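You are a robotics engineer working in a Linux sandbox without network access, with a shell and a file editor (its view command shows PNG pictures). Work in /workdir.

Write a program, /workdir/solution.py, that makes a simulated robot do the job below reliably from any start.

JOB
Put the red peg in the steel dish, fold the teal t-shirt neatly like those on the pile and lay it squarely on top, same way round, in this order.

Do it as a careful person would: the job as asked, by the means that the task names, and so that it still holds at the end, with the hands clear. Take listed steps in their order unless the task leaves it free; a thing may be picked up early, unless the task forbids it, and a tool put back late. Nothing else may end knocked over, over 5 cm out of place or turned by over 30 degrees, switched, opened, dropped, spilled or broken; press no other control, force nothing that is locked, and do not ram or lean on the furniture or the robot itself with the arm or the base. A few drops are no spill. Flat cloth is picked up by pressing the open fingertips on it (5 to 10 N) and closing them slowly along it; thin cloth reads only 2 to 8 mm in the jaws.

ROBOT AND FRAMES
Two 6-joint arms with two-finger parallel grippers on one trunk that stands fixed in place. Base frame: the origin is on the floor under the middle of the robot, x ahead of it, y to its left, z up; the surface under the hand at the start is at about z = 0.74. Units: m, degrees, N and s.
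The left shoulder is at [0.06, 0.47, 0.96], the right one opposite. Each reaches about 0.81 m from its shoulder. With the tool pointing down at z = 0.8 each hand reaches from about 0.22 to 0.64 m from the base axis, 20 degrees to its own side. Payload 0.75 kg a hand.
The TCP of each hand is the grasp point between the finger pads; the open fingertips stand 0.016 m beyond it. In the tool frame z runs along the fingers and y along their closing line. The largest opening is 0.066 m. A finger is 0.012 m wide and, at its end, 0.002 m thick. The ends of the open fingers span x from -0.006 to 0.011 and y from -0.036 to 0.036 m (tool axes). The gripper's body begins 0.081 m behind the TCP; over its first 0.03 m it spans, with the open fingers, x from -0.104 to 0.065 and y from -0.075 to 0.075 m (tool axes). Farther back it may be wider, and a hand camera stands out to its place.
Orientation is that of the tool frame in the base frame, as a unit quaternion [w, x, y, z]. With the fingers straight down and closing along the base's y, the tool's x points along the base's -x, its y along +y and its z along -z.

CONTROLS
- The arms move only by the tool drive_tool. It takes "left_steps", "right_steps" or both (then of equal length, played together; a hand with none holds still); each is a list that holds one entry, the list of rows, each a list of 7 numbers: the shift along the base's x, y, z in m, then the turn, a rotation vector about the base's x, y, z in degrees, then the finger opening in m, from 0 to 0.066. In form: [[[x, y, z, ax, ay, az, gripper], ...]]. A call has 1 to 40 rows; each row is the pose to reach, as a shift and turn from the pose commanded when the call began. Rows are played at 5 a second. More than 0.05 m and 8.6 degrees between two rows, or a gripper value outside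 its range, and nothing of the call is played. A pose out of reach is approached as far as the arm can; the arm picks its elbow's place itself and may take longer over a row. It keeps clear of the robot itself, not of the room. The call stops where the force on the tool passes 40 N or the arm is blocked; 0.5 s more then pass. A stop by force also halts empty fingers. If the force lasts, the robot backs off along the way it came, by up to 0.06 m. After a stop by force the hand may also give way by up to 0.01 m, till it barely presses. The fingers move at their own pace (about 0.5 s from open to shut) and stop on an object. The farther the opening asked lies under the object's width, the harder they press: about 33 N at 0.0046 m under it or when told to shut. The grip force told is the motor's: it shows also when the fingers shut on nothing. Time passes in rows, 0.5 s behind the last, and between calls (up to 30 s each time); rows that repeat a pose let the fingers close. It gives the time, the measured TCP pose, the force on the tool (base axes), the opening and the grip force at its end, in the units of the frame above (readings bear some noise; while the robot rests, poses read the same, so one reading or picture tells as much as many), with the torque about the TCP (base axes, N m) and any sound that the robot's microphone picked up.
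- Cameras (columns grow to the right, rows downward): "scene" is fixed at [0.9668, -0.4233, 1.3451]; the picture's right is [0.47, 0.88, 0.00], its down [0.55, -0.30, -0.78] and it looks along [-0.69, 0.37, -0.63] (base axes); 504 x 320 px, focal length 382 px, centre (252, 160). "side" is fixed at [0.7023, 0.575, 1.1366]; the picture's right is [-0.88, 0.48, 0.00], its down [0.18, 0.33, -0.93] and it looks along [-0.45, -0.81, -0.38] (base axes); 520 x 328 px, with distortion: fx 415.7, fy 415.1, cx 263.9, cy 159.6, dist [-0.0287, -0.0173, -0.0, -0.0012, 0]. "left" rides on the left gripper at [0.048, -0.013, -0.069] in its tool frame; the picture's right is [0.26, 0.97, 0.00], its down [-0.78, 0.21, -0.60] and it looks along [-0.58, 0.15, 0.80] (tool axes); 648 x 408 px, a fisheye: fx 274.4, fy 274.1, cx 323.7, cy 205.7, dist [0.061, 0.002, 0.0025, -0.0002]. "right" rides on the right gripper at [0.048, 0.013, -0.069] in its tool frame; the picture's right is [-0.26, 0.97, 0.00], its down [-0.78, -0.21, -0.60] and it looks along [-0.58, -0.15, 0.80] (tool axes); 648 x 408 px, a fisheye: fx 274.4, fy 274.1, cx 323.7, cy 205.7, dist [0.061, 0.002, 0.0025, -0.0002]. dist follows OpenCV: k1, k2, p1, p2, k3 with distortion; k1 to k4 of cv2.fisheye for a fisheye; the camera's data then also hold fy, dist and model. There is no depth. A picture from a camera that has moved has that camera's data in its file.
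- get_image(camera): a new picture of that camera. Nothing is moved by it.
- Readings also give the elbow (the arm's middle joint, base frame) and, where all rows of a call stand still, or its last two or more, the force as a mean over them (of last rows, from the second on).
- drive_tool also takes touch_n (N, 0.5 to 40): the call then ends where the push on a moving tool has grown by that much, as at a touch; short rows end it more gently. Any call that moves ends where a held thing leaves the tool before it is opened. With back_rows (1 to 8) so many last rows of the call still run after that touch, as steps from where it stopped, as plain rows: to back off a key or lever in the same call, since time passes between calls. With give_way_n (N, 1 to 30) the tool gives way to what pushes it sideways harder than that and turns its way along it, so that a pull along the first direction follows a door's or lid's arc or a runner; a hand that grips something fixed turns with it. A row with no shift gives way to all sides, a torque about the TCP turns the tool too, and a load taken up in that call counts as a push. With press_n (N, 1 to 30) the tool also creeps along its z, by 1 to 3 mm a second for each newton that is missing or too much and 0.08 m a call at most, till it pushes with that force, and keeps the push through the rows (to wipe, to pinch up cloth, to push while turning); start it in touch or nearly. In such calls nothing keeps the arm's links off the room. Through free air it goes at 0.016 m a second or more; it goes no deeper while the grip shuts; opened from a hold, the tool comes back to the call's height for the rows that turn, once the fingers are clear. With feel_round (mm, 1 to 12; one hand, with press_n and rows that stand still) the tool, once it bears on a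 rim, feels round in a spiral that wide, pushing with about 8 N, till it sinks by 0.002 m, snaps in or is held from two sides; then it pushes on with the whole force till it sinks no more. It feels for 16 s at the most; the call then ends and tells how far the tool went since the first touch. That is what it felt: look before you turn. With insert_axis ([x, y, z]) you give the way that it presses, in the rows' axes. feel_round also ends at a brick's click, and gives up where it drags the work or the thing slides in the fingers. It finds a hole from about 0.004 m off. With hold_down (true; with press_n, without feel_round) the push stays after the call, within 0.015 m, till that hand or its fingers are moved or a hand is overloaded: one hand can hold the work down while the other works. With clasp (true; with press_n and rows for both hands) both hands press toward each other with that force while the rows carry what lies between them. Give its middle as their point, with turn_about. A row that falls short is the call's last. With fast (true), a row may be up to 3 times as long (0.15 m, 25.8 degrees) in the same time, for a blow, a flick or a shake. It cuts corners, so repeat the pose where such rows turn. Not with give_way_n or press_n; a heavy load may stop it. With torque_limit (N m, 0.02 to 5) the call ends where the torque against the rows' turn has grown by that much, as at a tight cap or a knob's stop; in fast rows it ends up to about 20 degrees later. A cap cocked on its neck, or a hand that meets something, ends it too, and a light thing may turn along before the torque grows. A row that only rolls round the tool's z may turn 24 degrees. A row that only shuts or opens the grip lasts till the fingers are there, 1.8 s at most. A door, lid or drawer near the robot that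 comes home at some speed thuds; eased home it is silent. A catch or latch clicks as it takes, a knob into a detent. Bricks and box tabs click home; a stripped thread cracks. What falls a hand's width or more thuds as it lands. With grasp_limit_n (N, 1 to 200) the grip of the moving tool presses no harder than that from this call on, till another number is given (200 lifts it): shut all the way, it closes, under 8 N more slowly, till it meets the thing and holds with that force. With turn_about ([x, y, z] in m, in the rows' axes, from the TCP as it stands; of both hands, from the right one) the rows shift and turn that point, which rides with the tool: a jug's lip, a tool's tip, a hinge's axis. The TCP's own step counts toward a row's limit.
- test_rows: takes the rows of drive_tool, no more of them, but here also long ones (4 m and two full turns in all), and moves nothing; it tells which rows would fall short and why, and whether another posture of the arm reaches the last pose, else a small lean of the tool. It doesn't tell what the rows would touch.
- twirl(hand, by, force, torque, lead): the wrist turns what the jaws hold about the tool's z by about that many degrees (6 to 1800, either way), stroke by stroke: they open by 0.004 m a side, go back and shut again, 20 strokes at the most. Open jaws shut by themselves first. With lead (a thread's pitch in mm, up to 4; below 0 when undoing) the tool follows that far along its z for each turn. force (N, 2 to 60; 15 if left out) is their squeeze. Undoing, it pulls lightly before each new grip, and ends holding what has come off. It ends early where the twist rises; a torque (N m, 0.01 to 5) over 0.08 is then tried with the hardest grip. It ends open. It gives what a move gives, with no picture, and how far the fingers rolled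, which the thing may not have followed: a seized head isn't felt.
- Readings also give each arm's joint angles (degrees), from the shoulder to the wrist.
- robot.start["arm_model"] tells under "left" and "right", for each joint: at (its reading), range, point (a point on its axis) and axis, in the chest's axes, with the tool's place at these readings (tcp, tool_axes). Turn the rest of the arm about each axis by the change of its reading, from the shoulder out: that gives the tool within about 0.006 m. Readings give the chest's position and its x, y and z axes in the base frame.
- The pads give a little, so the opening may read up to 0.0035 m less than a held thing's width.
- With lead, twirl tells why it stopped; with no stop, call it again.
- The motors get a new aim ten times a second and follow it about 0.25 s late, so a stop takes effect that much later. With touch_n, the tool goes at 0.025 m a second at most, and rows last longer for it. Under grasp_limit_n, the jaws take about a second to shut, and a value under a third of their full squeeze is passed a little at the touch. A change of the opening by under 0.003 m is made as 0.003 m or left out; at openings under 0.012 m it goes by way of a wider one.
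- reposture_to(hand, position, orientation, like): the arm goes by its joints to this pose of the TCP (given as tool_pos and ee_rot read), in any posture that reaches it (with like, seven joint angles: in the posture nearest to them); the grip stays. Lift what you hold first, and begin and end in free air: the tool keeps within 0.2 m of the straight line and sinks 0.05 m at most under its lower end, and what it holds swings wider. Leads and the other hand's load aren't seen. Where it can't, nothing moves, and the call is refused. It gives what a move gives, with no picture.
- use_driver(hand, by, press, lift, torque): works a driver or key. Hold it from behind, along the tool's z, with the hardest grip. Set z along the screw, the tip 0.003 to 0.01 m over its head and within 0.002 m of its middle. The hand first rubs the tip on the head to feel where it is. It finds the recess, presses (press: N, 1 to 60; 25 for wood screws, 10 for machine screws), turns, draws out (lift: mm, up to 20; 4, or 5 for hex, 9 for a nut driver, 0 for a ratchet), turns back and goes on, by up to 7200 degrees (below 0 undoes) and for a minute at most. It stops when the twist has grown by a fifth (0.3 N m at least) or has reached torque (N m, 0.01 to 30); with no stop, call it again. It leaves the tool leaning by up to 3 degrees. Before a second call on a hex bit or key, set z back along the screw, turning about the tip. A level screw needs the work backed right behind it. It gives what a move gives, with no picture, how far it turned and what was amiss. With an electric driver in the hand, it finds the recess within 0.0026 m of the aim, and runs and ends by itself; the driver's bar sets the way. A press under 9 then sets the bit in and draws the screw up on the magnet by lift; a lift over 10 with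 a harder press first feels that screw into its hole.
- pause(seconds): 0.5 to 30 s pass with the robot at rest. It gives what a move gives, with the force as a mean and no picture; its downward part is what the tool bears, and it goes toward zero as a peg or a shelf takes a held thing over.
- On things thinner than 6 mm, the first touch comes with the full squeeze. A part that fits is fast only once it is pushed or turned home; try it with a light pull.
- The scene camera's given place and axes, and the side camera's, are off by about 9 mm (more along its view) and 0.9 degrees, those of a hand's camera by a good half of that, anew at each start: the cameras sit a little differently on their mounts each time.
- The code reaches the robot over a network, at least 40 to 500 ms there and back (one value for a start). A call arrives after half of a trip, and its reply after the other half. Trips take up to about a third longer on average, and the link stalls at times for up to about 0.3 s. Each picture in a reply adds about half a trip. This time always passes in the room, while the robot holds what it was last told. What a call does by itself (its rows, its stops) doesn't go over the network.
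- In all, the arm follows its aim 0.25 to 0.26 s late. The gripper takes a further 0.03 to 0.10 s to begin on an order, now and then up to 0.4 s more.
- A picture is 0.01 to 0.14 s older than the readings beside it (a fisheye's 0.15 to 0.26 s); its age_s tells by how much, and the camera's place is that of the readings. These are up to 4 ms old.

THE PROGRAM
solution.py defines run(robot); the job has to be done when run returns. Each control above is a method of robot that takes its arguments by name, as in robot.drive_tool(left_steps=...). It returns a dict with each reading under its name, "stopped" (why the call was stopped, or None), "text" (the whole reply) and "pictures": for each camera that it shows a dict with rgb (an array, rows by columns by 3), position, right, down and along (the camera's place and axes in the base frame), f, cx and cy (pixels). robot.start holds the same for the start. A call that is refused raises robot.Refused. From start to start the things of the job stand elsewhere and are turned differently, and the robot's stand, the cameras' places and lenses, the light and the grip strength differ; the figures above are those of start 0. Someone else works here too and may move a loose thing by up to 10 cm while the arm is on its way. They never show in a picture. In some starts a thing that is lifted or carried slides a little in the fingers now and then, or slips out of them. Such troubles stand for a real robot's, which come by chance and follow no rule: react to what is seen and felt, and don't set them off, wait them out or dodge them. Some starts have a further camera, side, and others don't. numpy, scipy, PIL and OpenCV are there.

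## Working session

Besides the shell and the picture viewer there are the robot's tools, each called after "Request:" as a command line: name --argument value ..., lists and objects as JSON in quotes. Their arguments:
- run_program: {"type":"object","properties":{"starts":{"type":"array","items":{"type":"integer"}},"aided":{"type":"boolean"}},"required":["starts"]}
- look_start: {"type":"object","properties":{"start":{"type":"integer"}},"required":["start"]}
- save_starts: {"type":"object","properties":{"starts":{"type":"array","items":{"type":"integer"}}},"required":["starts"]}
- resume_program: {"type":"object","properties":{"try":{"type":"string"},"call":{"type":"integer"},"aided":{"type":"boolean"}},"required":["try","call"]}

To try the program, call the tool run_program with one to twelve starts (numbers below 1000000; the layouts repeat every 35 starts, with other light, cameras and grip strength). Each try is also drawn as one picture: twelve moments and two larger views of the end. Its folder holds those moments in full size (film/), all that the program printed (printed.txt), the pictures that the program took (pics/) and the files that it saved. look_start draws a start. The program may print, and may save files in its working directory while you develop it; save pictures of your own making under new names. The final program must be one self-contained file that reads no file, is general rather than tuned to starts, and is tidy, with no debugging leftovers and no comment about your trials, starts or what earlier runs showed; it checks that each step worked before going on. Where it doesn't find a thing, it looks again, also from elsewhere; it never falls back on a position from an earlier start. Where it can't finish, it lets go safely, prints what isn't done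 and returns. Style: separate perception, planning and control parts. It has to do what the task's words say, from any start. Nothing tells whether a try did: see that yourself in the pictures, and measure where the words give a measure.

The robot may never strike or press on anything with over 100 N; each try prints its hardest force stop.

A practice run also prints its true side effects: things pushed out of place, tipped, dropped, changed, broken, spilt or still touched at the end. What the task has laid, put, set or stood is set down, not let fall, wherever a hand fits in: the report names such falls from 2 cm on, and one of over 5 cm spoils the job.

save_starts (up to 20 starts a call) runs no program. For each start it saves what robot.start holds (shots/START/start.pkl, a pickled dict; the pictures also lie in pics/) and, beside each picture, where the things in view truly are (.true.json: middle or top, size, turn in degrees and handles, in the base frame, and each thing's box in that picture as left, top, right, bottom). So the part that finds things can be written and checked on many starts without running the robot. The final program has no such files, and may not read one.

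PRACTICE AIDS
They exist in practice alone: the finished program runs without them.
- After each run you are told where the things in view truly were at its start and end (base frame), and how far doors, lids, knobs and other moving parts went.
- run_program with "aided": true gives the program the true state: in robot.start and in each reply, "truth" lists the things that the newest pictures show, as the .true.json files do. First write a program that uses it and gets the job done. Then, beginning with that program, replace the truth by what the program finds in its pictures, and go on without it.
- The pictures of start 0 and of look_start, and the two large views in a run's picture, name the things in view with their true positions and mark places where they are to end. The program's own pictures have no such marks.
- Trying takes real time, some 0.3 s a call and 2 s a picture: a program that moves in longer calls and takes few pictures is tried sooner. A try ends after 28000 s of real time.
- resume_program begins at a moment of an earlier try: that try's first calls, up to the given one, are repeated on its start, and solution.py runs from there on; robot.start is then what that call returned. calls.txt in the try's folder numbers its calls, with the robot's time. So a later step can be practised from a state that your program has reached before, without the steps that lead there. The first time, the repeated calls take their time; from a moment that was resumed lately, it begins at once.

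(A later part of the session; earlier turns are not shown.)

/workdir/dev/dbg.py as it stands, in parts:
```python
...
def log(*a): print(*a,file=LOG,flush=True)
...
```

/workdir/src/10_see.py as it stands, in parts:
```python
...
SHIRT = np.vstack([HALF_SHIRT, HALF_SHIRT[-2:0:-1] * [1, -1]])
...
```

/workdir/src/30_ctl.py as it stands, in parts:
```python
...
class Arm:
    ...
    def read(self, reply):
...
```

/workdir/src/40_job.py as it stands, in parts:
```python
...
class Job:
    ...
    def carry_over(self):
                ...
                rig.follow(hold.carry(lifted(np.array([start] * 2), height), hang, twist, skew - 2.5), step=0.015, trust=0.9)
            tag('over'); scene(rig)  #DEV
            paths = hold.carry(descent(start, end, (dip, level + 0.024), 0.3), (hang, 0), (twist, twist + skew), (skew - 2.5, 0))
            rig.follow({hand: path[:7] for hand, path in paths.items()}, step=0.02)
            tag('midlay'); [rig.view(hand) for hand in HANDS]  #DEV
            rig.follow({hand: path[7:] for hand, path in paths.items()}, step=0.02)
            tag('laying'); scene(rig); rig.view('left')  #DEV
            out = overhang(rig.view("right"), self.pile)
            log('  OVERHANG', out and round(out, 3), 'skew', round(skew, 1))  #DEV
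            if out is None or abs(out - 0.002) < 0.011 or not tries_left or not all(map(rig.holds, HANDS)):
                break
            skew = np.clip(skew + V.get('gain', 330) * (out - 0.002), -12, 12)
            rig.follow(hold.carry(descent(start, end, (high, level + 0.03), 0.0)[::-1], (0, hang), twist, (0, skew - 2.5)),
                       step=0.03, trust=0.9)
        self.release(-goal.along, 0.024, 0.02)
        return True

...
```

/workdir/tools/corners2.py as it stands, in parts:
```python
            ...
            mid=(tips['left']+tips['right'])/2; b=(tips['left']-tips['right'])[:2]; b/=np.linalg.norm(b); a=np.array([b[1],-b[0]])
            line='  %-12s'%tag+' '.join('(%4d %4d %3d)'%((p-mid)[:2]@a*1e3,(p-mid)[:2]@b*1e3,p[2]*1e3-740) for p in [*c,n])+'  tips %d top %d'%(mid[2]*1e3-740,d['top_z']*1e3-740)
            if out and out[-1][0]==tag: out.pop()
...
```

View /workdir/viz/m1.png

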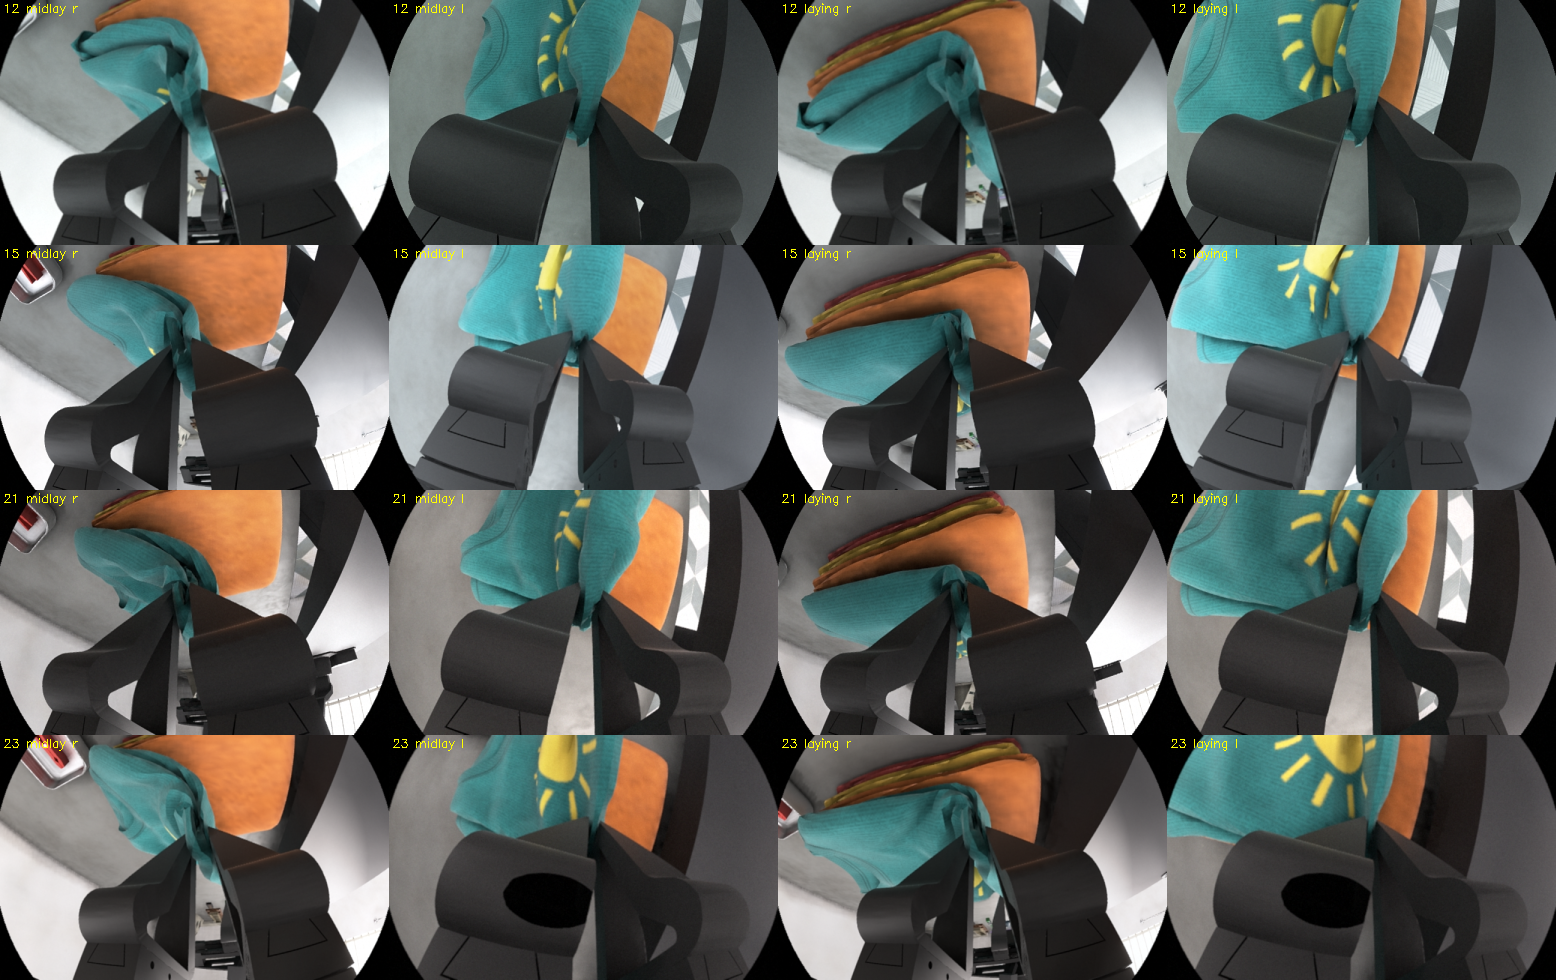

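```bash
cd /workdir && grep -E "END|FINAL" runs/024_start13/log.txt | cut -c1-700; cat tools/result.py; cat dev/var.py; cat dev/dbg.py | head -80; ls runs/024_start13 runs/024_start13/film
```

```text
  END {'name': 'teal t-shirt', 'centre': [0.339, -0.154, 0.813], 'corners': [[0.242, -0.242, 0.819], [0.444, -0.25, 0.804], [0.443, -0.062, 0.8], [0.237, -0.088, 0.826]], 'top_z': 0.837, 'own_corners': [[0.424, -0.052, 0.8], [0.434, -0.199, 0.809], [0.371, -0.1, 0.814], [0.421, -0.204, 0.816]], 'lies_open': 0.29, 'neck': [0.451, -0.171, 0.794]}
  END {'name': 'folded orange t-shirt', 'centre': [0.33, -0.158, 0.792], 'size': [0.189, 0.229, 0.021], 'yaw': -84.0, 'tilt': 0, 'foot_top_z': [0.782, 0.802]}
  END {'name': 'folded yellow t-shirt', 'centre': [0.343, -0.152, 0.771], 'size': [0.189, 0.229, 0.021], 'yaw': -83.0, 'tilt': 0, 'foot_top_z': [0.758, 0.783]}
  END {'name': 'folded red t-shirt', 'centre': [0.338, -0.153, 0.75], 'size': [0.189, 0.229, 0.021], 'yaw': -85.0, 'tilt': 0, 'foot_top_z': [0.738, 0.762]}
  FINAL {'name': 'teal t-shirt', 'centre': [0.364, -0.39, 0.811], 'corners': [[0.461, -0.497, 0.808], [0.477, -0.31, 0.795], [0.268, -0.312, 0.82], [0.261, -0.472, 0.819]], 'top_z': 0.835, 'own_corners': [[0.449, -0.278, 0.773], [0.455, -0.444, 0.809], [0.4, -0.339, 0.812], [0.441, -0.448, 0.814]], 'lies_open': 0.29, 'neck': [0.474, -0.419, 0.792]}
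  FINAL {'name': 'folded orange t-shirt', 'centre': [0.354, -0.401, 0.792], 'size': [0.189, 0.229, 0.021], 'yaw': -88.0, 'tilt': 0, 'foot_top_z': [0.782, 0.802]}
  FINAL {'name': 'folded yellow t-shirt', 'centre': [0.368, -0.399, 0.771], 'size': [0.189, 0.229, 0.021], 'yaw': -88.0, 'tilt': 0, 'foot_top_z': [0.758, 0.783]}
  FINAL {'name': 'folded red t-shirt', 'centre': [0.364, -0.398, 0.75], 'size': [0.189, 0.229, 0.021], 'yaw': -89.0, 'tilt': 0, 'foot_top_z': [0.738, 0.762]}
import sys,pickle,re; sys.path.insert(0,'tools')
from geo import *; from montage import montage
from strip import fuse
# result.py run starts cols scale tag [pilefile]: top view in the top plate's true frame (from END lines or viz/piles.txt)
run,starts,cols,scale,tag=sys.argv[1],sys.argv[2].split(','),int(sys.argv[3]),float(sys.argv[4]),sys.argv[5]
ims=[];labs=[]
for s in starts:
    A=pickle.load(open(f'runs/{run}_start{s}/pics.pkl','rb')); L=open(f'runs/{run}_start{s}/log.txt').read().split('\n')
    E={(d:=eval(l[6:]))['name']:d for l in L if l.startswith('  END')}
    if 'folded orange t-shirt' in E: o=E['folded orange t-shirt']; c=np.array(o['centre'][:2]); a=np.radians(o['yaw']+90)
    else:
        m=[re.search(r'pile \(\(\[(.*?)\], (\S+)\)',l) for l in L if 'THINGS' in l][-1]; c=np.array(eval(m[1])); a=np.radians(float(m[2]))
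    S,T=np.meshgrid(np.arange(.16,-.16,-.001),np.arange(.15,-.15,-.001),indexing='ij')
    P=np.stack([c[0]+S*np.cos(a)-T*np.sin(a),c[1]+S*np.sin(a)+T*np.cos(a),np.full_like(S,0.815)],-1)
    ps=[p for tg,k,p in A if tg==tag and k!='scene']
    if not ps: continue
    im=fuse(ps[-1:],P); im=np.clip(im*(150/np.percentile(im[80:240,80:220,1],60)),0,255).astype(np.uint8)
    for tt in(-0.0945,0.0945): im[46:275:3,int((.15-tt)*1000)]=(0,0,255)
    for ss in(-0.1145,0.1145): im[int((.16-ss)*1000),55:245:3]=(0,0,255)
    ims.append(im); labs.append(s+' '+re.sub(r"[{}' ]|0(?=\.)",'',L[0]))
cv2.imwrite('viz/m1.png',montage(ims,cols,scale,labs))

VAR={12:dict(),13:dict(),14:dict(lb=0.012),15:dict(hw=-0.016),16:dict(),17:dict(lb=0.012),18:dict(hw=-0.016),19:dict(),20:dict(land=0.06),21:dict(land=0.06),22:dict(hw=-0.008),23:dict(hw=-0.008)}
import pickle,time
LOG=open('log.txt','w')
def log(*a): print(*a,file=LOG,flush=True)
BODY=np.array([[x,y,z] for x,yy in((-0.104,0.04),(-0.03,0.075),(0.065,0.075)) for y in(-yy,yy) for z in(-0.081,-0.111)])
PICS=[]; TAG=['']
def tag(t): TAG[0]=t; log('==',t)
def truth(r,name):
    for t in r.get('truth',[]):
        if t['name']==name: return t
_cf=Arm.command_for
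def cf(s,pose):
    c=_cf(s,pose); q=s.aim_joints; e=np.linalg.norm(s.chain.forward(q)[0]+s.eye.error(s.aim_jacobian)[:3]-pose.tcp)
    if not hasattr(s,'n'): s.n=0
    s.n+=(e>0.006 or abs(q[5])>168)
    if s.n>12: return c
    if e>0.006 or q[1]>67.5 or q[2]<12: log('  UNREACHABLE',s.hand,np.round(pose.tcp,3),round(e,3),q.round())
    if abs(q[4])<15: log('  WRIST',s.hand,np.round(pose.tcp,3),q.round())
    if abs(q[5])>168: log('  ROLL',s.hand,np.round(pose.tcp,3),q.round())
    B=pose.tcp+BODY@pose.axes.T
    if ((B[:,0]<0.162)&(B[:,2]<0.905)).any(): log('  PLATE',s.hand,np.round(pose.tcp,3))
    if B[:,2].min()<0.755: log('  TABLE',s.hand,np.round(pose.tcp,3))
    return c
Arm.command_for=cf
JL=[]; ROWS={}; _rf=Arm.rows_for
def rf(s,poses):
    r=_rf(s,poses); ROWS[s.hand].append(r); return r
Arm.rows_for=rf
_mv=Rig.move; NCALL=[0]
def mv(s,paths,**kw):
    pre={h:tuple(s[h].reading) for h in paths}
    for h in paths: ROWS[h]=[]
    ok=_mv(s,paths,**kw); r=s.reply
    for h in paths:
        a=s[h]; log(f"t={r['clock']:.1f} {h} tip {np.round(a.tip,3)} err {np.round((a.pose.tcp-a.aim.tcp)*1000)} dR {np.round(turn_between(a.aim.axes,a.pose.axes),1)} F {a.force} w {r[h+'_width']}")
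    for h in paths: JL.append((h,kw.get('press_n',0),ok,s[h].joints,s[h].aim_joints,s[h].lag.copy(),s[h].jacobian[2],pre[h],ROWS[h]))
    ex=[l for l in r['text'].split('\n') if l and not l.startswith(('clock','left_','right_','chest','left joints','right joints','stops so far'))and 'stops so far' not in l]
    if ex or not ok: log('  !!',ok,r['stopped'],ex)
    return ok
Rig.move=mv
_vw=Rig.view
def vw(s,hand,reply=None):
    v=_vw(s,hand,reply); PICS.append((TAG[0],hand,v if TAG[0]=='cal' else pack(v))); sh=truth(s.shown,'teal t-shirt')
    if sh and str(sh)!=getattr(s,'lastsh',''): s.lastsh=str(sh); log('  truth',{k:x for k,x in sh.items() if k not in('name','corners','box')})
    return v
Rig.view=vw
def scene(rig):
    r=rig.robot.get_image(camera='scene')
    if 'pictures' in r: PICS.append((TAG[0],'scene',r['pictures']['scene']))
def pack(v):
    if isinstance(v,dict): return v
    p=v.pose; A=v.lens_axes@p.axes.T
    return dict(rgb=v.rgb,position=v.cast(np.zeros(3))[0],right=A[0],down=A[1],along=A[2],f=v.focal[0],fy=v.focal[1],cx=v.centre[0],cy=v.centre[1],dist=v.distortion,model='fisheye',clear=np.packbits(v.clear),
            raw=dict(reading=tuple(v.reading),jacobian=v.jacobian,lens=v.lens,lens_axes=v.lens_axes,values=v.eye.values,mount=v.eye.mount))
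def dump():
    P=pickle.Pickler(open('pics.pkl','wb')); P.fast=True; P.dump([(t,h,pack(v)) for t,h,v in PICS]); del P; pickle.dump(JL,open('joints.pkl','wb'))
def show(g,q=None): log('  SHIRT',g.frame.origin.round(3),round(g.frame.angle,1),{k:np.round(v,3).tolist() for k,v in g.folds.items()},'q',q and round(q,2))
def which(robot):
    return min(STARTS,key=lambda k:np.abs(np.array(STARTS[k])-robot.start['left_tool_pos']).sum())
_run=run
def run(robot):
    import traceback
    try: main(robot)
    except Exception:
        log(traceback.format_exc()); print('EXC',traceback.format_exc().split('\n')[-2])
    finally: dump()
def report(j):
    f=lambda F:F and (F.origin.round(3).tolist(),round(F.angle))
    log('  THINGS peg',f(j.peg),'dish',f(j.dish),'pile',j.pile and (f(j.pile.shirt.middle),np.round([j.pile.shirt.width,j.pile.shirt.folded_length,j.pile.top],3)))
def main(robot):
    V.update(VAR.get(which(robot),{})); log(V); _run(robot)
_rp=reaching_pose
def reaching_pose(hand,spot,height,axes,opening=0.0):
    p=_rp(hand,spot,height,axes,opening); d=np.linalg.norm((p.tcp+p.axes@FINGERTIP)[:2]-spot)
    if d>0.003: log('  UNREACHED',hand,np.round(spot,3),round(height,3),round(d,3))
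    return p
runs/024_start13:
calls.txt
film
film.png
joints.pkl
log.txt
pics
pics.pkl
printed.txt
solution.py

runs/024_start13/film:
00_0s.png
01_21s.png
02_49s.png
03_74s.png
04_97s.png
05_126s.png
06_162s.png
07_201s.png
08_235s.png
09_297s.png
10_347s.png
11_400s.png
```

```bash
cd /workdir && cat > tools/endtab.py <<'EOF'
import sys,re,numpy as np
# endtab.py runs starts [END|FINAL]
key=sys.argv[3] if len(sys.argv)>3 else 'FINAL'
for run in sys.argv[1].split(','):
  for s in (sys.argv[2].split(',') if sys.argv[2]!='all' else map(str,range(200))):
    try: L=open(f'runs/{run}_start{s}/log.txt').read().split('\n')
    except Exception: continue
    E={}
    for l in L:
        if l.startswith('  '+key): d=eval(l[len(key)+3:]); E[d['name']]=d
    if 'teal t-shirt' not in E or 'folded orange t-shirt' not in E: print(run,s,'--',list(E)); continue
    o=E['folded orange t-shirt']; t=E['teal t-shirt']; c=np.array(o['centre'][:2]); a=np.radians(o['yaw']+90); R=np.array([[np.cos(a),np.sin(a)],[-np.sin(a),np.cos(a)]])
    f=lambda p:np.r_[R@(np.array(p[:2])-c),p[2]-0.802]*1e3
    C=np.array([f(p) for p in t['corners']]); C=C[np.argsort(np.arctan2(C[:,1],C[:,0]))]
    fm=lambda P:' '.join('(%4d %4d %3d)'%tuple(p) for p in P)
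    off=[(R@(np.array(E[k]['centre'][:2])-c)*1e3).round().astype(int).tolist() for k in E if 'yellow' in k or 'red' in k]
    n=len([l for l in L if 'OVERHANG' in l])
    print(run,s.rjust(2),fm(C),'| hem',fm([f(p) for p in t['own_corners'][:2]]),'| neck',fm([f(t['neck'])]),'top',round(t['top_z']*1e3-802),n,off,re.sub(r"[{}' ]|0(?=\.)",'',L[0]))
EOF
python3 tools/endtab.py 023,024 all FINAL
```

```text
023  0 ( -95  -68  21) ( 101 -104  -1) ( 106  103  10) ( -88   89  12) | hem ( 101   83   4) (  86  -49  10) | neck ( 119    2  -4) top 37 1 [[14, 1], [10, 0]] 
023  1 ( -99  -84  20) (  94 -100  17) (  84  109   2) ( -94   79  17) | hem ( 100   55   5) ( 100  -79   8) | neck ( 112  -12   2) top 35 2 [[10, -4], [8, -3]] land:.045
023  2 (-101  -63  20) (  84 -101   2) (  92  108 -15) ( -95   97  16) | hem (  97   86   9) ( 105  -22   9) | neck ( 107   -4   9) top 33 1 [[10, -2], [6, -2]] land:.015
023 3 -- []
023  4 (-113  -72  21) (  97  -96   9) ( 104  114  -4) ( -84   85  15) | hem ( 104  114  -4) (  87  -40   8) | neck ( 109   -5   2) top 38 3 [[11, -1], [6, -2]] 
023  5 ( -93  -89  10) ( 115  -76   4) (  88  108  -6) (-112   77  18) | hem (  72   47   5) (  65  -74  13) | neck ( 116   22   1) top 37 1 [[11, -6], [7, -6]] land:.045,ph:.0
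023  6 ( -95  -78  18) (  92  -96  14) (  96  106   4) ( -98   71  24) | hem ( 107   64   5) (  98  -45   9) | neck ( 110    1   3) top 37 1 [[14, 1], [9, 1]] land:.015,ph:.0
023  7 (-110  -84  22) (  79  -99   9) (  81   86   4) (-102   71  19) | hem (  88   17   5) (  82  -36   6) | neck (  89   -9   7) top 36 2 [[11, -2], [6, -4]] sag:.05
023  8 ( -96  -78  18) (  81 -103   2) (  94   93   8) (-103   77  17) | hem (  87   41   7) (  92  -60   5) | neck ( 101   20   2) top 38 1 [[10, -4], [7, -4]] sag:.05,land:.045,pl:.0
023  9 ( -87  -80  16) (  89 -104   2) (  96  117  -3) (-104   86  15) | hem (  91   61  10) (  98  -71  10) | neck ( 116   33   0) top 36 1 [[12, -6], [7, -6]] pl:.0
023 10 (-100  -75  14) (  94  -92  10) (  96  124 -20) ( -95   84  17) | hem (  96  124 -20) ( 105  -52   8) | neck (  98    3   6) top 38 2 [[11, -2], [7, -2]] sw:-.004
023 11 (-114  -82  15) (  79  -96  24) (  82   93   2) (-102   75  28) | hem (  97   41   9) (  88  -54  14) | neck (  87   -7  10) top 37 1 [[12, 1], [7, 0]] sw:-.004,top:.27
024 12 ( -89  -78  21) ( 112  -43   4) (  89  122  -2) (-107   80  22) | hem (  95   51   6) (  76  -79  27) | neck ( 108   54   2) top 33 1 [[10, -1], [6, 0]] 
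024 13 ( -95  -67  16) ( 103  -99   6) ( 126   86  -7) ( -82   91  17) | hem (  99  119 -29) (  99  -46   7) | neck ( 119  -22 -10) top 33 1 [[14, 2], [10, 3]] 
024 14 ( -82  -98  13) ( 111 -105   5) ( 110   91  -2) (-108   75  21) | hem (  95   23  10) ( 117  -83   7) | neck ( 105   36   6) top 32 2 [[11, -2], [6, -2]] lb:.012
024 15 ( -87  -76  27) ( 106  -92  10) ( 111   84   9) ( -93   62  17) | hem (  90   52   5) (  99  -39  11) | neck ( 115  -15   0) top 39 2 [[12, 0], [7, 0]] hw:-.016
024 16 ( -98  -74  18) ( 121  -85 -11) ( 124   75  -2) ( -83   83  24) | hem (  90   88  10) (  83  -77   4) | neck ( 121  -14 -16) top 40 1 [[10, -3], [7, -3]] 
024 17 ( -92  -81  16) ( 107  -79  19) (  99   99   6) ( -86   73  13) | hem ( 106   12   8) (  99  -68  11) | neck ( 112    9  10) top 36 1 [[12, 0], [6, 0]] lb:.012
024 18 (-114  -69  20) (  89  -95   6) (  88  102   2) (-101   82  14) | hem (  80   48   4) (  72  -34   6) | neck ( 102   -5   2) top 40 2 [[13, 1], [7, 0]] hw:-.016
024 19 (-103  -69  21) (  95  -96   7) ( 109   73   6) ( -92   90  13) | hem (  90   36   6) (  93  -56   8) | neck ( 110  -17   2) top 32 1 [[12, -2], [8, -3]] 
024 20 ( -95  -88  14) ( 111  -84   4) ( 117   84   4) ( -98   78  25) | hem (  81   53   5) (  85  -49   6) | neck ( 119   -5  -7) top 36 1 [[11, -7], [8, -7]] land:.06
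024 21 ( -92  -68  29) (  87  -94   7) (  88  105  -1) ( -88   75  12) | hem ( 109   41   5) (  94  -20   5) | neck ( 106   -6   2) top 44 1 [[11, -4], [8, -4]] land:.06
024 22 (-101  -83  12) ( 104  -92  15) ( 114   77   8) ( -87   88  23) | hem ( 102   48   6) (  94  -83   5) | neck ( 116   -3   1) top 35 1 [[13, 2], [9, 1]] hw:-.008
024 23 ( -90  -73  15) ( 105 -100  -5) ( 102   97   2) ( -90   78  14) | hem ( 117   33  10) ( 118  -72   7) | neck ( 106  -26   8) top 39 2 [[11, -3], [6, -4]] hw:-.008
```

```bash
cd /workdir && python3 tools/halfgrip.py 024 12,13,14,15,16,17,18,19,20,21,22,23; cat > tools/corners3.py <<'EOF'
import sys,re,numpy as np
# hem corners, neck in the frame found at 'half lifted'
run=sys.argv[1]
for s in sys.argv[2].split(','):
    L=open(f'runs/{run}_start{s}/log.txt').read().split('\n')
    e=max(i for i,l in enumerate(L) if l=='== half lifted')
    m=re.match(r'\s*SHIRT \[(.*?)\] (\S+) (\{.*\}) q (\S+)',[l for l in L[e:] if 'SHIRT' in l][0]); o=np.array(m[1].split(),float); a=np.radians(float(m[2])); f=eval(m[3]); R=np.array([[np.cos(a),np.sin(a)],[-np.sin(a),np.cos(a)]])
    mid=(f['left'][1]+f['right'][1])/2
    print('start',s,'ang',m[2],f,'q',m[4])
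    tag='';rows={}
    for l in L[e:]:
        if l.startswith('=='):
            tag=l[3:].strip()
            if tag=='slide4': break
        if l.startswith('  truth'): rows[tag]=eval(l[8:])
    for t,d in rows.items():
        P=np.array(d['own_corners']+[d['neck']]); Q=(P[:,:2]-o)@R.T-[0,mid]
        print('  %-12s'%t,' '.join('(%4d %4d %3d)'%(q[0]*1e3,q[1]*1e3,p[2]*1e3-740) for p,q in zip(P,Q)))
EOF
python3 tools/corners3.py 024 12,13,14,15,16,17,18,19,20,21,22,23
```

```text
024 12  | left s0  10 s  13 inset   7 z   0 w 4.2>1.9 | right s0   9 s  24 inset  21 z   2 w 3.4>3.4 hem z [302, 266] [ 0.081 -0.08 ]
024 13  | left s0   8 s  31 inset  16 z  12 w 6.3>5.4 | right s0   5 s  34 inset  17 z   7 w 4.1>4.1 hem z [293, 300] [ 0.068 -0.088]
024 14  | left s0  13 s  38 inset  17 z   9 w 6.8>4.2 | right s0   9 s  28 inset  22 z  10 w 4.9>4.6 hem z [309, 310] [ 0.088 -0.073]
024 15  | left s0  10 s  31 inset  19 z   7 w 3.5>3.4 | right s0   8 s  23 inset  24 z   6 w 5.0>3.8 hem z [291, 308] [ 0.069 -0.081]
024 16  | left s0  10 s  32 inset  18 z  12 w 5.6>2.2 | right s0   9 s  24 inset  20 z   8 w 4.8>4.5 hem z [300, 298] [ 0.074 -0.082]
024 17  | left s0 -10 s  13 inset  45 z  10 w 7.4>5.5 | right s0  -7 s   6 inset  11 z   7 w 4.2>4.0 hem z [310, 293] [ 0.071 -0.08 ]
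024 18  | left s0   9 s  33 inset  18 z   6 w 7.3>3.5 | right s0  11 s  26 inset  24 z   4 w 4.6>4.6 hem z [297, 301] [ 0.071 -0.07 ]
024 19  | left s0   8 s  33 inset  22 z   5 w 5.4>4.6 | right s0   7 s  22 inset  21 z   5 w 3.5>3.5 hem z [297, 314] [ 0.075 -0.084]
024 20  | left s0   8 s  31 inset  18 z   6 w 4.1>3.2 | right s0   6 s  23 inset  22 z   4 w 4.3>4.1 hem z [294, 295] [ 0.073 -0.086]
024 21  | left s0   9 s  35 inset  21 z   4 w 7.0>6.7 | right s0   6 s  24 inset  25 z   4 w 4.2>4.0 hem z [307, 292] [ 0.071 -0.079]
024 22  | left s0  10 s  31 inset  19 z   2 w 5.8>5.8 | right s0   8 s  26 inset  20 z   7 w 5.4>4.3 hem z [309, 307] [ 0.094 -0.071]
024 23  | left s0  13 s  29 inset  21 z  10 w 4.0>3.6 | right s0   4 s  30 inset  15 z  11 w 3.6>3.6 hem z [307, 308] [ 0.073 -0.086]
start 12 ang 56.4 {'left': [0.081, 0.061], 'right': [-0.08, -0.1]} q 0.97
  half lifted  ( 261   -1 302) ( 260   75 266) ( 345  -63  16) ( 358   31  36) ( 438   -6   9)
  half over    ( 347  -22 164) ( 338   68 110) ( 343  -67  15) ( 350   23  36) ( 435   -3   9)
  half landed  ( 412  -28  44) ( 408   69  16) ( 344  -67  13) ( 359   25  20) ( 435   -3   9)
  half         ( 443  -28   4) ( 409   69  15) ( 343  -67  13) ( 360   24  21) ( 435   -3   8)
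start 13 ang 57.8 {'left': [0.068, 0.058], 'right': [-0.088, -0.115]} q 1.0
  half lifted  ( 250   36 293) ( 227   51 300) ( 347  -55  15) ( 363   82  26) ( 437   11   9)
  half over    ( 349    0 146) ( 338   16 153) ( 349  -59  13) ( 351   77  28) ( 435   16   7)
  half landed  ( 414   -6  30) ( 393   17  42) ( 349  -58  10) ( 354   79  22) ( 435   16   7)
  half         ( 427   -4   4) ( 434   15   8) ( 349  -59  11) ( 353   78  24) ( 435   16   4)
start 14 ang 54.5 {'left': [0.088, 0.117], 'right': [-0.073, -0.071]} q 0.99
  half lifted  ( 265  -55 309) ( 243   -9 310) ( 348  -71  13) ( 358   44  22) ( 432  -16   2)
  half over    ( 341  -17 162) ( 316   30 151) ( 346  -78  13) ( 348   39  22) ( 428  -18   2)
  half landed  ( 373  -19  41) ( 377   31  40) ( 347  -78  10) ( 350   38  16) ( 429  -17   2)
  half         ( 442   -6   2) ( 446   38   4) ( 347  -78  11) ( 351   40  16) ( 429  -16   2)
start 15 ang 56.8 {'left': [0.069, 0.066], 'right': [-0.081, -0.107]} q 1.0
  half lifted  ( 290  -17 291) ( 249   33 308) ( 354  -50  15) ( 356   87  25) ( 433   15   6)
  half over    ( 365  -75 136) ( 352   25 155) ( 351  -51  14) ( 351   86  26) ( 432   15   6)
  half landed  ( 410  -75  28) ( 416   26  42) ( 351  -51  11) ( 354   87  18) ( 431   14   6)
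  half         ( 417  -73   9) ( 429   20   5) ( 351  -51  12) ( 354   87  20) ( 432   14   4)
start 16 ang 58.1 {'left': [0.074, 0.073], 'right': [-0.082, -0.104]} q 0.99
  half lifted  ( 262   17 300) ( 259   46 298) ( 356  -55  13) ( 362   76  23) ( 439    8   3)
  half over    ( 376  -43 146) ( 349   23 124) ( 356  -55  13) ( 357   74  24) ( 437   10   4)
  half landed  ( 424  -55  25) ( 420   60  19) ( 357  -57   6) ( 360   78  13) ( 437   10   4)
  half         ( 430  -52   9) ( 424   63   9) ( 357  -56   8) ( 359   77  16) ( 437   10   4)
start 17 ang 63.2 {'left': [0.064, 0.087], 'right': [-0.071, -0.091]} q 1.0
  half lifted  ( 254   10 310) ( 235   41 293) ( 360  -64  14) ( 352   37  38) ( 438   -1   2)
  half over    ( 331    2 169) ( 314   26 149) ( 352  -63  13) ( 345   40  41) ( 433   -2   2)
  half landed  ( 375    1  49) ( 375   32  45) ( 352  -63   8) ( 352   43  20) ( 432   -3   2)
  half         ( 444   -1   2) ( 442   23   4) ( 351  -63  10) ( 351   44  22) ( 432   -3   2)
start 18 ang 57.5 {'left': [0.071, 0.083], 'right': [-0.07, -0.086]} q 1.0
  half lifted  ( 296  -13 297) ( 238   13 301) ( 359  -70  15) ( 367   11  27) ( 439   -3   2)
  half over    ( 349  -18 146) ( 297   21 151) ( 355  -72  14) ( 360   10  31) ( 438   -3   2)
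  half landed  ( 402  -21  41) ( 356   23  48) ( 355  -70   9) ( 360   20  16) ( 438   -3   2)
  half         ( 416  -17   7) ( 426   19   4) ( 354  -71  12) ( 360   20  20) ( 439   -3   2)
start 19 ang 55.3 {'left': [0.075, 0.066], 'right': [-0.084, -0.103]} q 1.0
  half lifted  ( 306  -14 297) ( 252   36 314) ( 347  -56  14) ( 373   76  24) ( 442    3   2)
  half over    ( 366  -43 133) ( 319   30 147) ( 351  -66  12) ( 351   68  24) ( 437    7   2)
  half landed  ( 421  -40  18) ( 376   36  44) ( 351  -66  10) ( 353   69  14) ( 437    7   2)
  half         ( 424  -34   8) ( 438   29   5) ( 351  -67  10) ( 353   70  17) ( 437    7   2)
start 20 ang 58.6 {'left': [0.073, 0.067], 'right': [-0.086, -0.107]} q 0.99
  half lifted  ( 259    9 294) ( 264   66 295) ( 346  -47  11) ( 351   85  23) ( 433    9   3)
  half over    ( 339  -31 145) ( 348   53 138) ( 347  -48  11) ( 341   82  26) ( 430   11   3)
  half landed  ( 398  -45  32) ( 393   70  19) ( 347  -48   5) ( 343   81  19) ( 430   11   3)
  half         ( 409  -35  11) ( 397   67   9) ( 347  -50   7) ( 343   83  20) ( 430   11   4)
start 21 ang 59.5 {'left': [0.071, 0.061], 'right': [-0.079, -0.104]} q 1.0
  half lifted  ( 251   -6 307) ( 222   24 292) ( 350  -56  15) ( 363   34  27) ( 435   11   2)
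  half over    ( 331   -5 167) ( 297   28 150) ( 344  -54  14) ( 355   42  35) ( 432   10   2)
  half landed  ( 361   -9  53) ( 352   31  41) ( 344  -53  10) ( 356   37  14) ( 432   10   2)
  half         ( 448   -8   5) ( 444   21   2) ( 344  -54  11) ( 357   37  19) ( 433   10   2)
start 22 ang 57.6 {'left': [0.094, 0.107], 'right': [-0.072, -0.062]} q 0.99
  half lifted  ( 254  -65 309) ( 240  -16 307) ( 351  -72  12) ( 350   60  28) ( 433   -5   2)
  half over    ( 339  -29 164) ( 324   20 159) ( 341  -66  12) ( 346   67  27) ( 430   -8   2)
  half landed  ( 375  -31  52) ( 385   21  49) ( 342  -67   6) ( 347   66  16) ( 431   -8   2)
  half         ( 444  -26   8) ( 433   18   5) ( 342  -67   8) ( 347   66  17) ( 431   -8   2)
start 23 ang 58.8 {'left': [0.073, 0.055], 'right': [-0.086, -0.117]} q 0.91
  half lifted  ( 257  -17 307) ( 235   14 308) ( 343  -57  13) ( 357   75  25) ( 429    4   2)
  half over    ( 353    0 164) ( 331   27 162) ( 341  -60  13) ( 346   73  25) ( 425    5   2)
  half landed  ( 391   -6  41) ( 392   27  44) ( 343  -60  10) ( 349   75  15) ( 425    5   2)
  half         ( 456   -2   2) ( 457   24   2) ( 343  -60  11) ( 349   75  16) ( 425    6   2)
```

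```bash
cd /workdir && cat tools/strip.py; python3 tools/strip.py 024 12,13,14,15,16,17,18,19,20,21,22,23 12 0.5 -0.03,0.48,0.125,0.752 strip; cp viz/m1.png viz/m2.png;  python3 tools/strip.py 024 12,13,14,15,16,17,18,19,20,21,22,23 6 0.9 0.18,0.48,0.13,0.762 half
```

```text
import sys,pickle,re; sys.path.insert(0,'tools')
from geo import *; from montage import montage
# strip.py run starts cols scale s0,s1,t,z tag...  top view in the shirt's own frame (last SHIRT line of that tag)
def fuse(ps,P):
    best=np.zeros(P.shape[:2]); out=np.zeros((*P.shape[:2],3),np.uint8)
    for p in ps:
        uv=project(p,P).astype(np.float32); clear=np.unpackbits(p['clear'])[:408*648].reshape(408,648)
        d=P-p['position']; w=cv2.remap(clear,uv[...,0],uv[...,1],cv2.INTER_NEAREST)*abs(d[...,2])/np.linalg.norm(d,axis=-1)**2
        im=cv2.remap(p['rgb'],uv[...,0],uv[...,1],cv2.INTER_CUBIC); m=w>best; out[m]=im[m]; best[m]=w[m]
    return out[:,:,::-1].copy()
def frame(run,s,tag):
    L=open(f'runs/{run}_start{s}/log.txt').read().split('\n'); i=L.index('== '+tag)
    l=next(x for x in L[i:] if 'SHIRT' in x); m=re.match(r'\s*SHIRT \[(.*?)\] (\S+) (\{.*\})',l)
    return np.array(m[1].split(),float),np.radians(float(m[2])),eval(m[3])
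if __name__=='__main__':
    run,starts,cols,scale=sys.argv[1],sys.argv[2].split(','),int(sys.argv[3]),float(sys.argv[4]); s0,s1,t,z=map(float,sys.argv[5].split(','))
    ims=[];labs=[]
    for s in starts:
        A=pickle.load(open(f'runs/{run}_start{s}/pics.pkl','rb'))
        for tag in sys.argv[6:]:
            try: o,a,f=frame(run,s,tag)
            except Exception: ims.append(np.zeros((len(np.arange(s1,s0,-.001)),len(np.arange(t,-t,-.001)),3),np.uint8)); labs.append(s); continue
            mid=np.mean([f['left'],f['right']]) if 'left' in f and 'right' in f else 0
            S,T=np.meshgrid(np.arange(s1,s0,-.001),np.arange(t,-t,-.001)+mid,indexing='ij')
            P=np.stack([o[0]+S*np.cos(a)-T*np.sin(a),o[1]+S*np.sin(a)+T*np.cos(a),np.full_like(S,z)],-1)
            im=fuse([p for tg,c,p in A if tg==tag and c!='scene'],P)
            for tt in(-0.0945,0,0.0945): im[::4,int((t-tt)*1000)]=(0,0,255)
            ims.append(im); labs.append(f'{s} {tag}')
    cv2.imwrite('viz/m1.png',montage(ims,cols,scale,labs))
```

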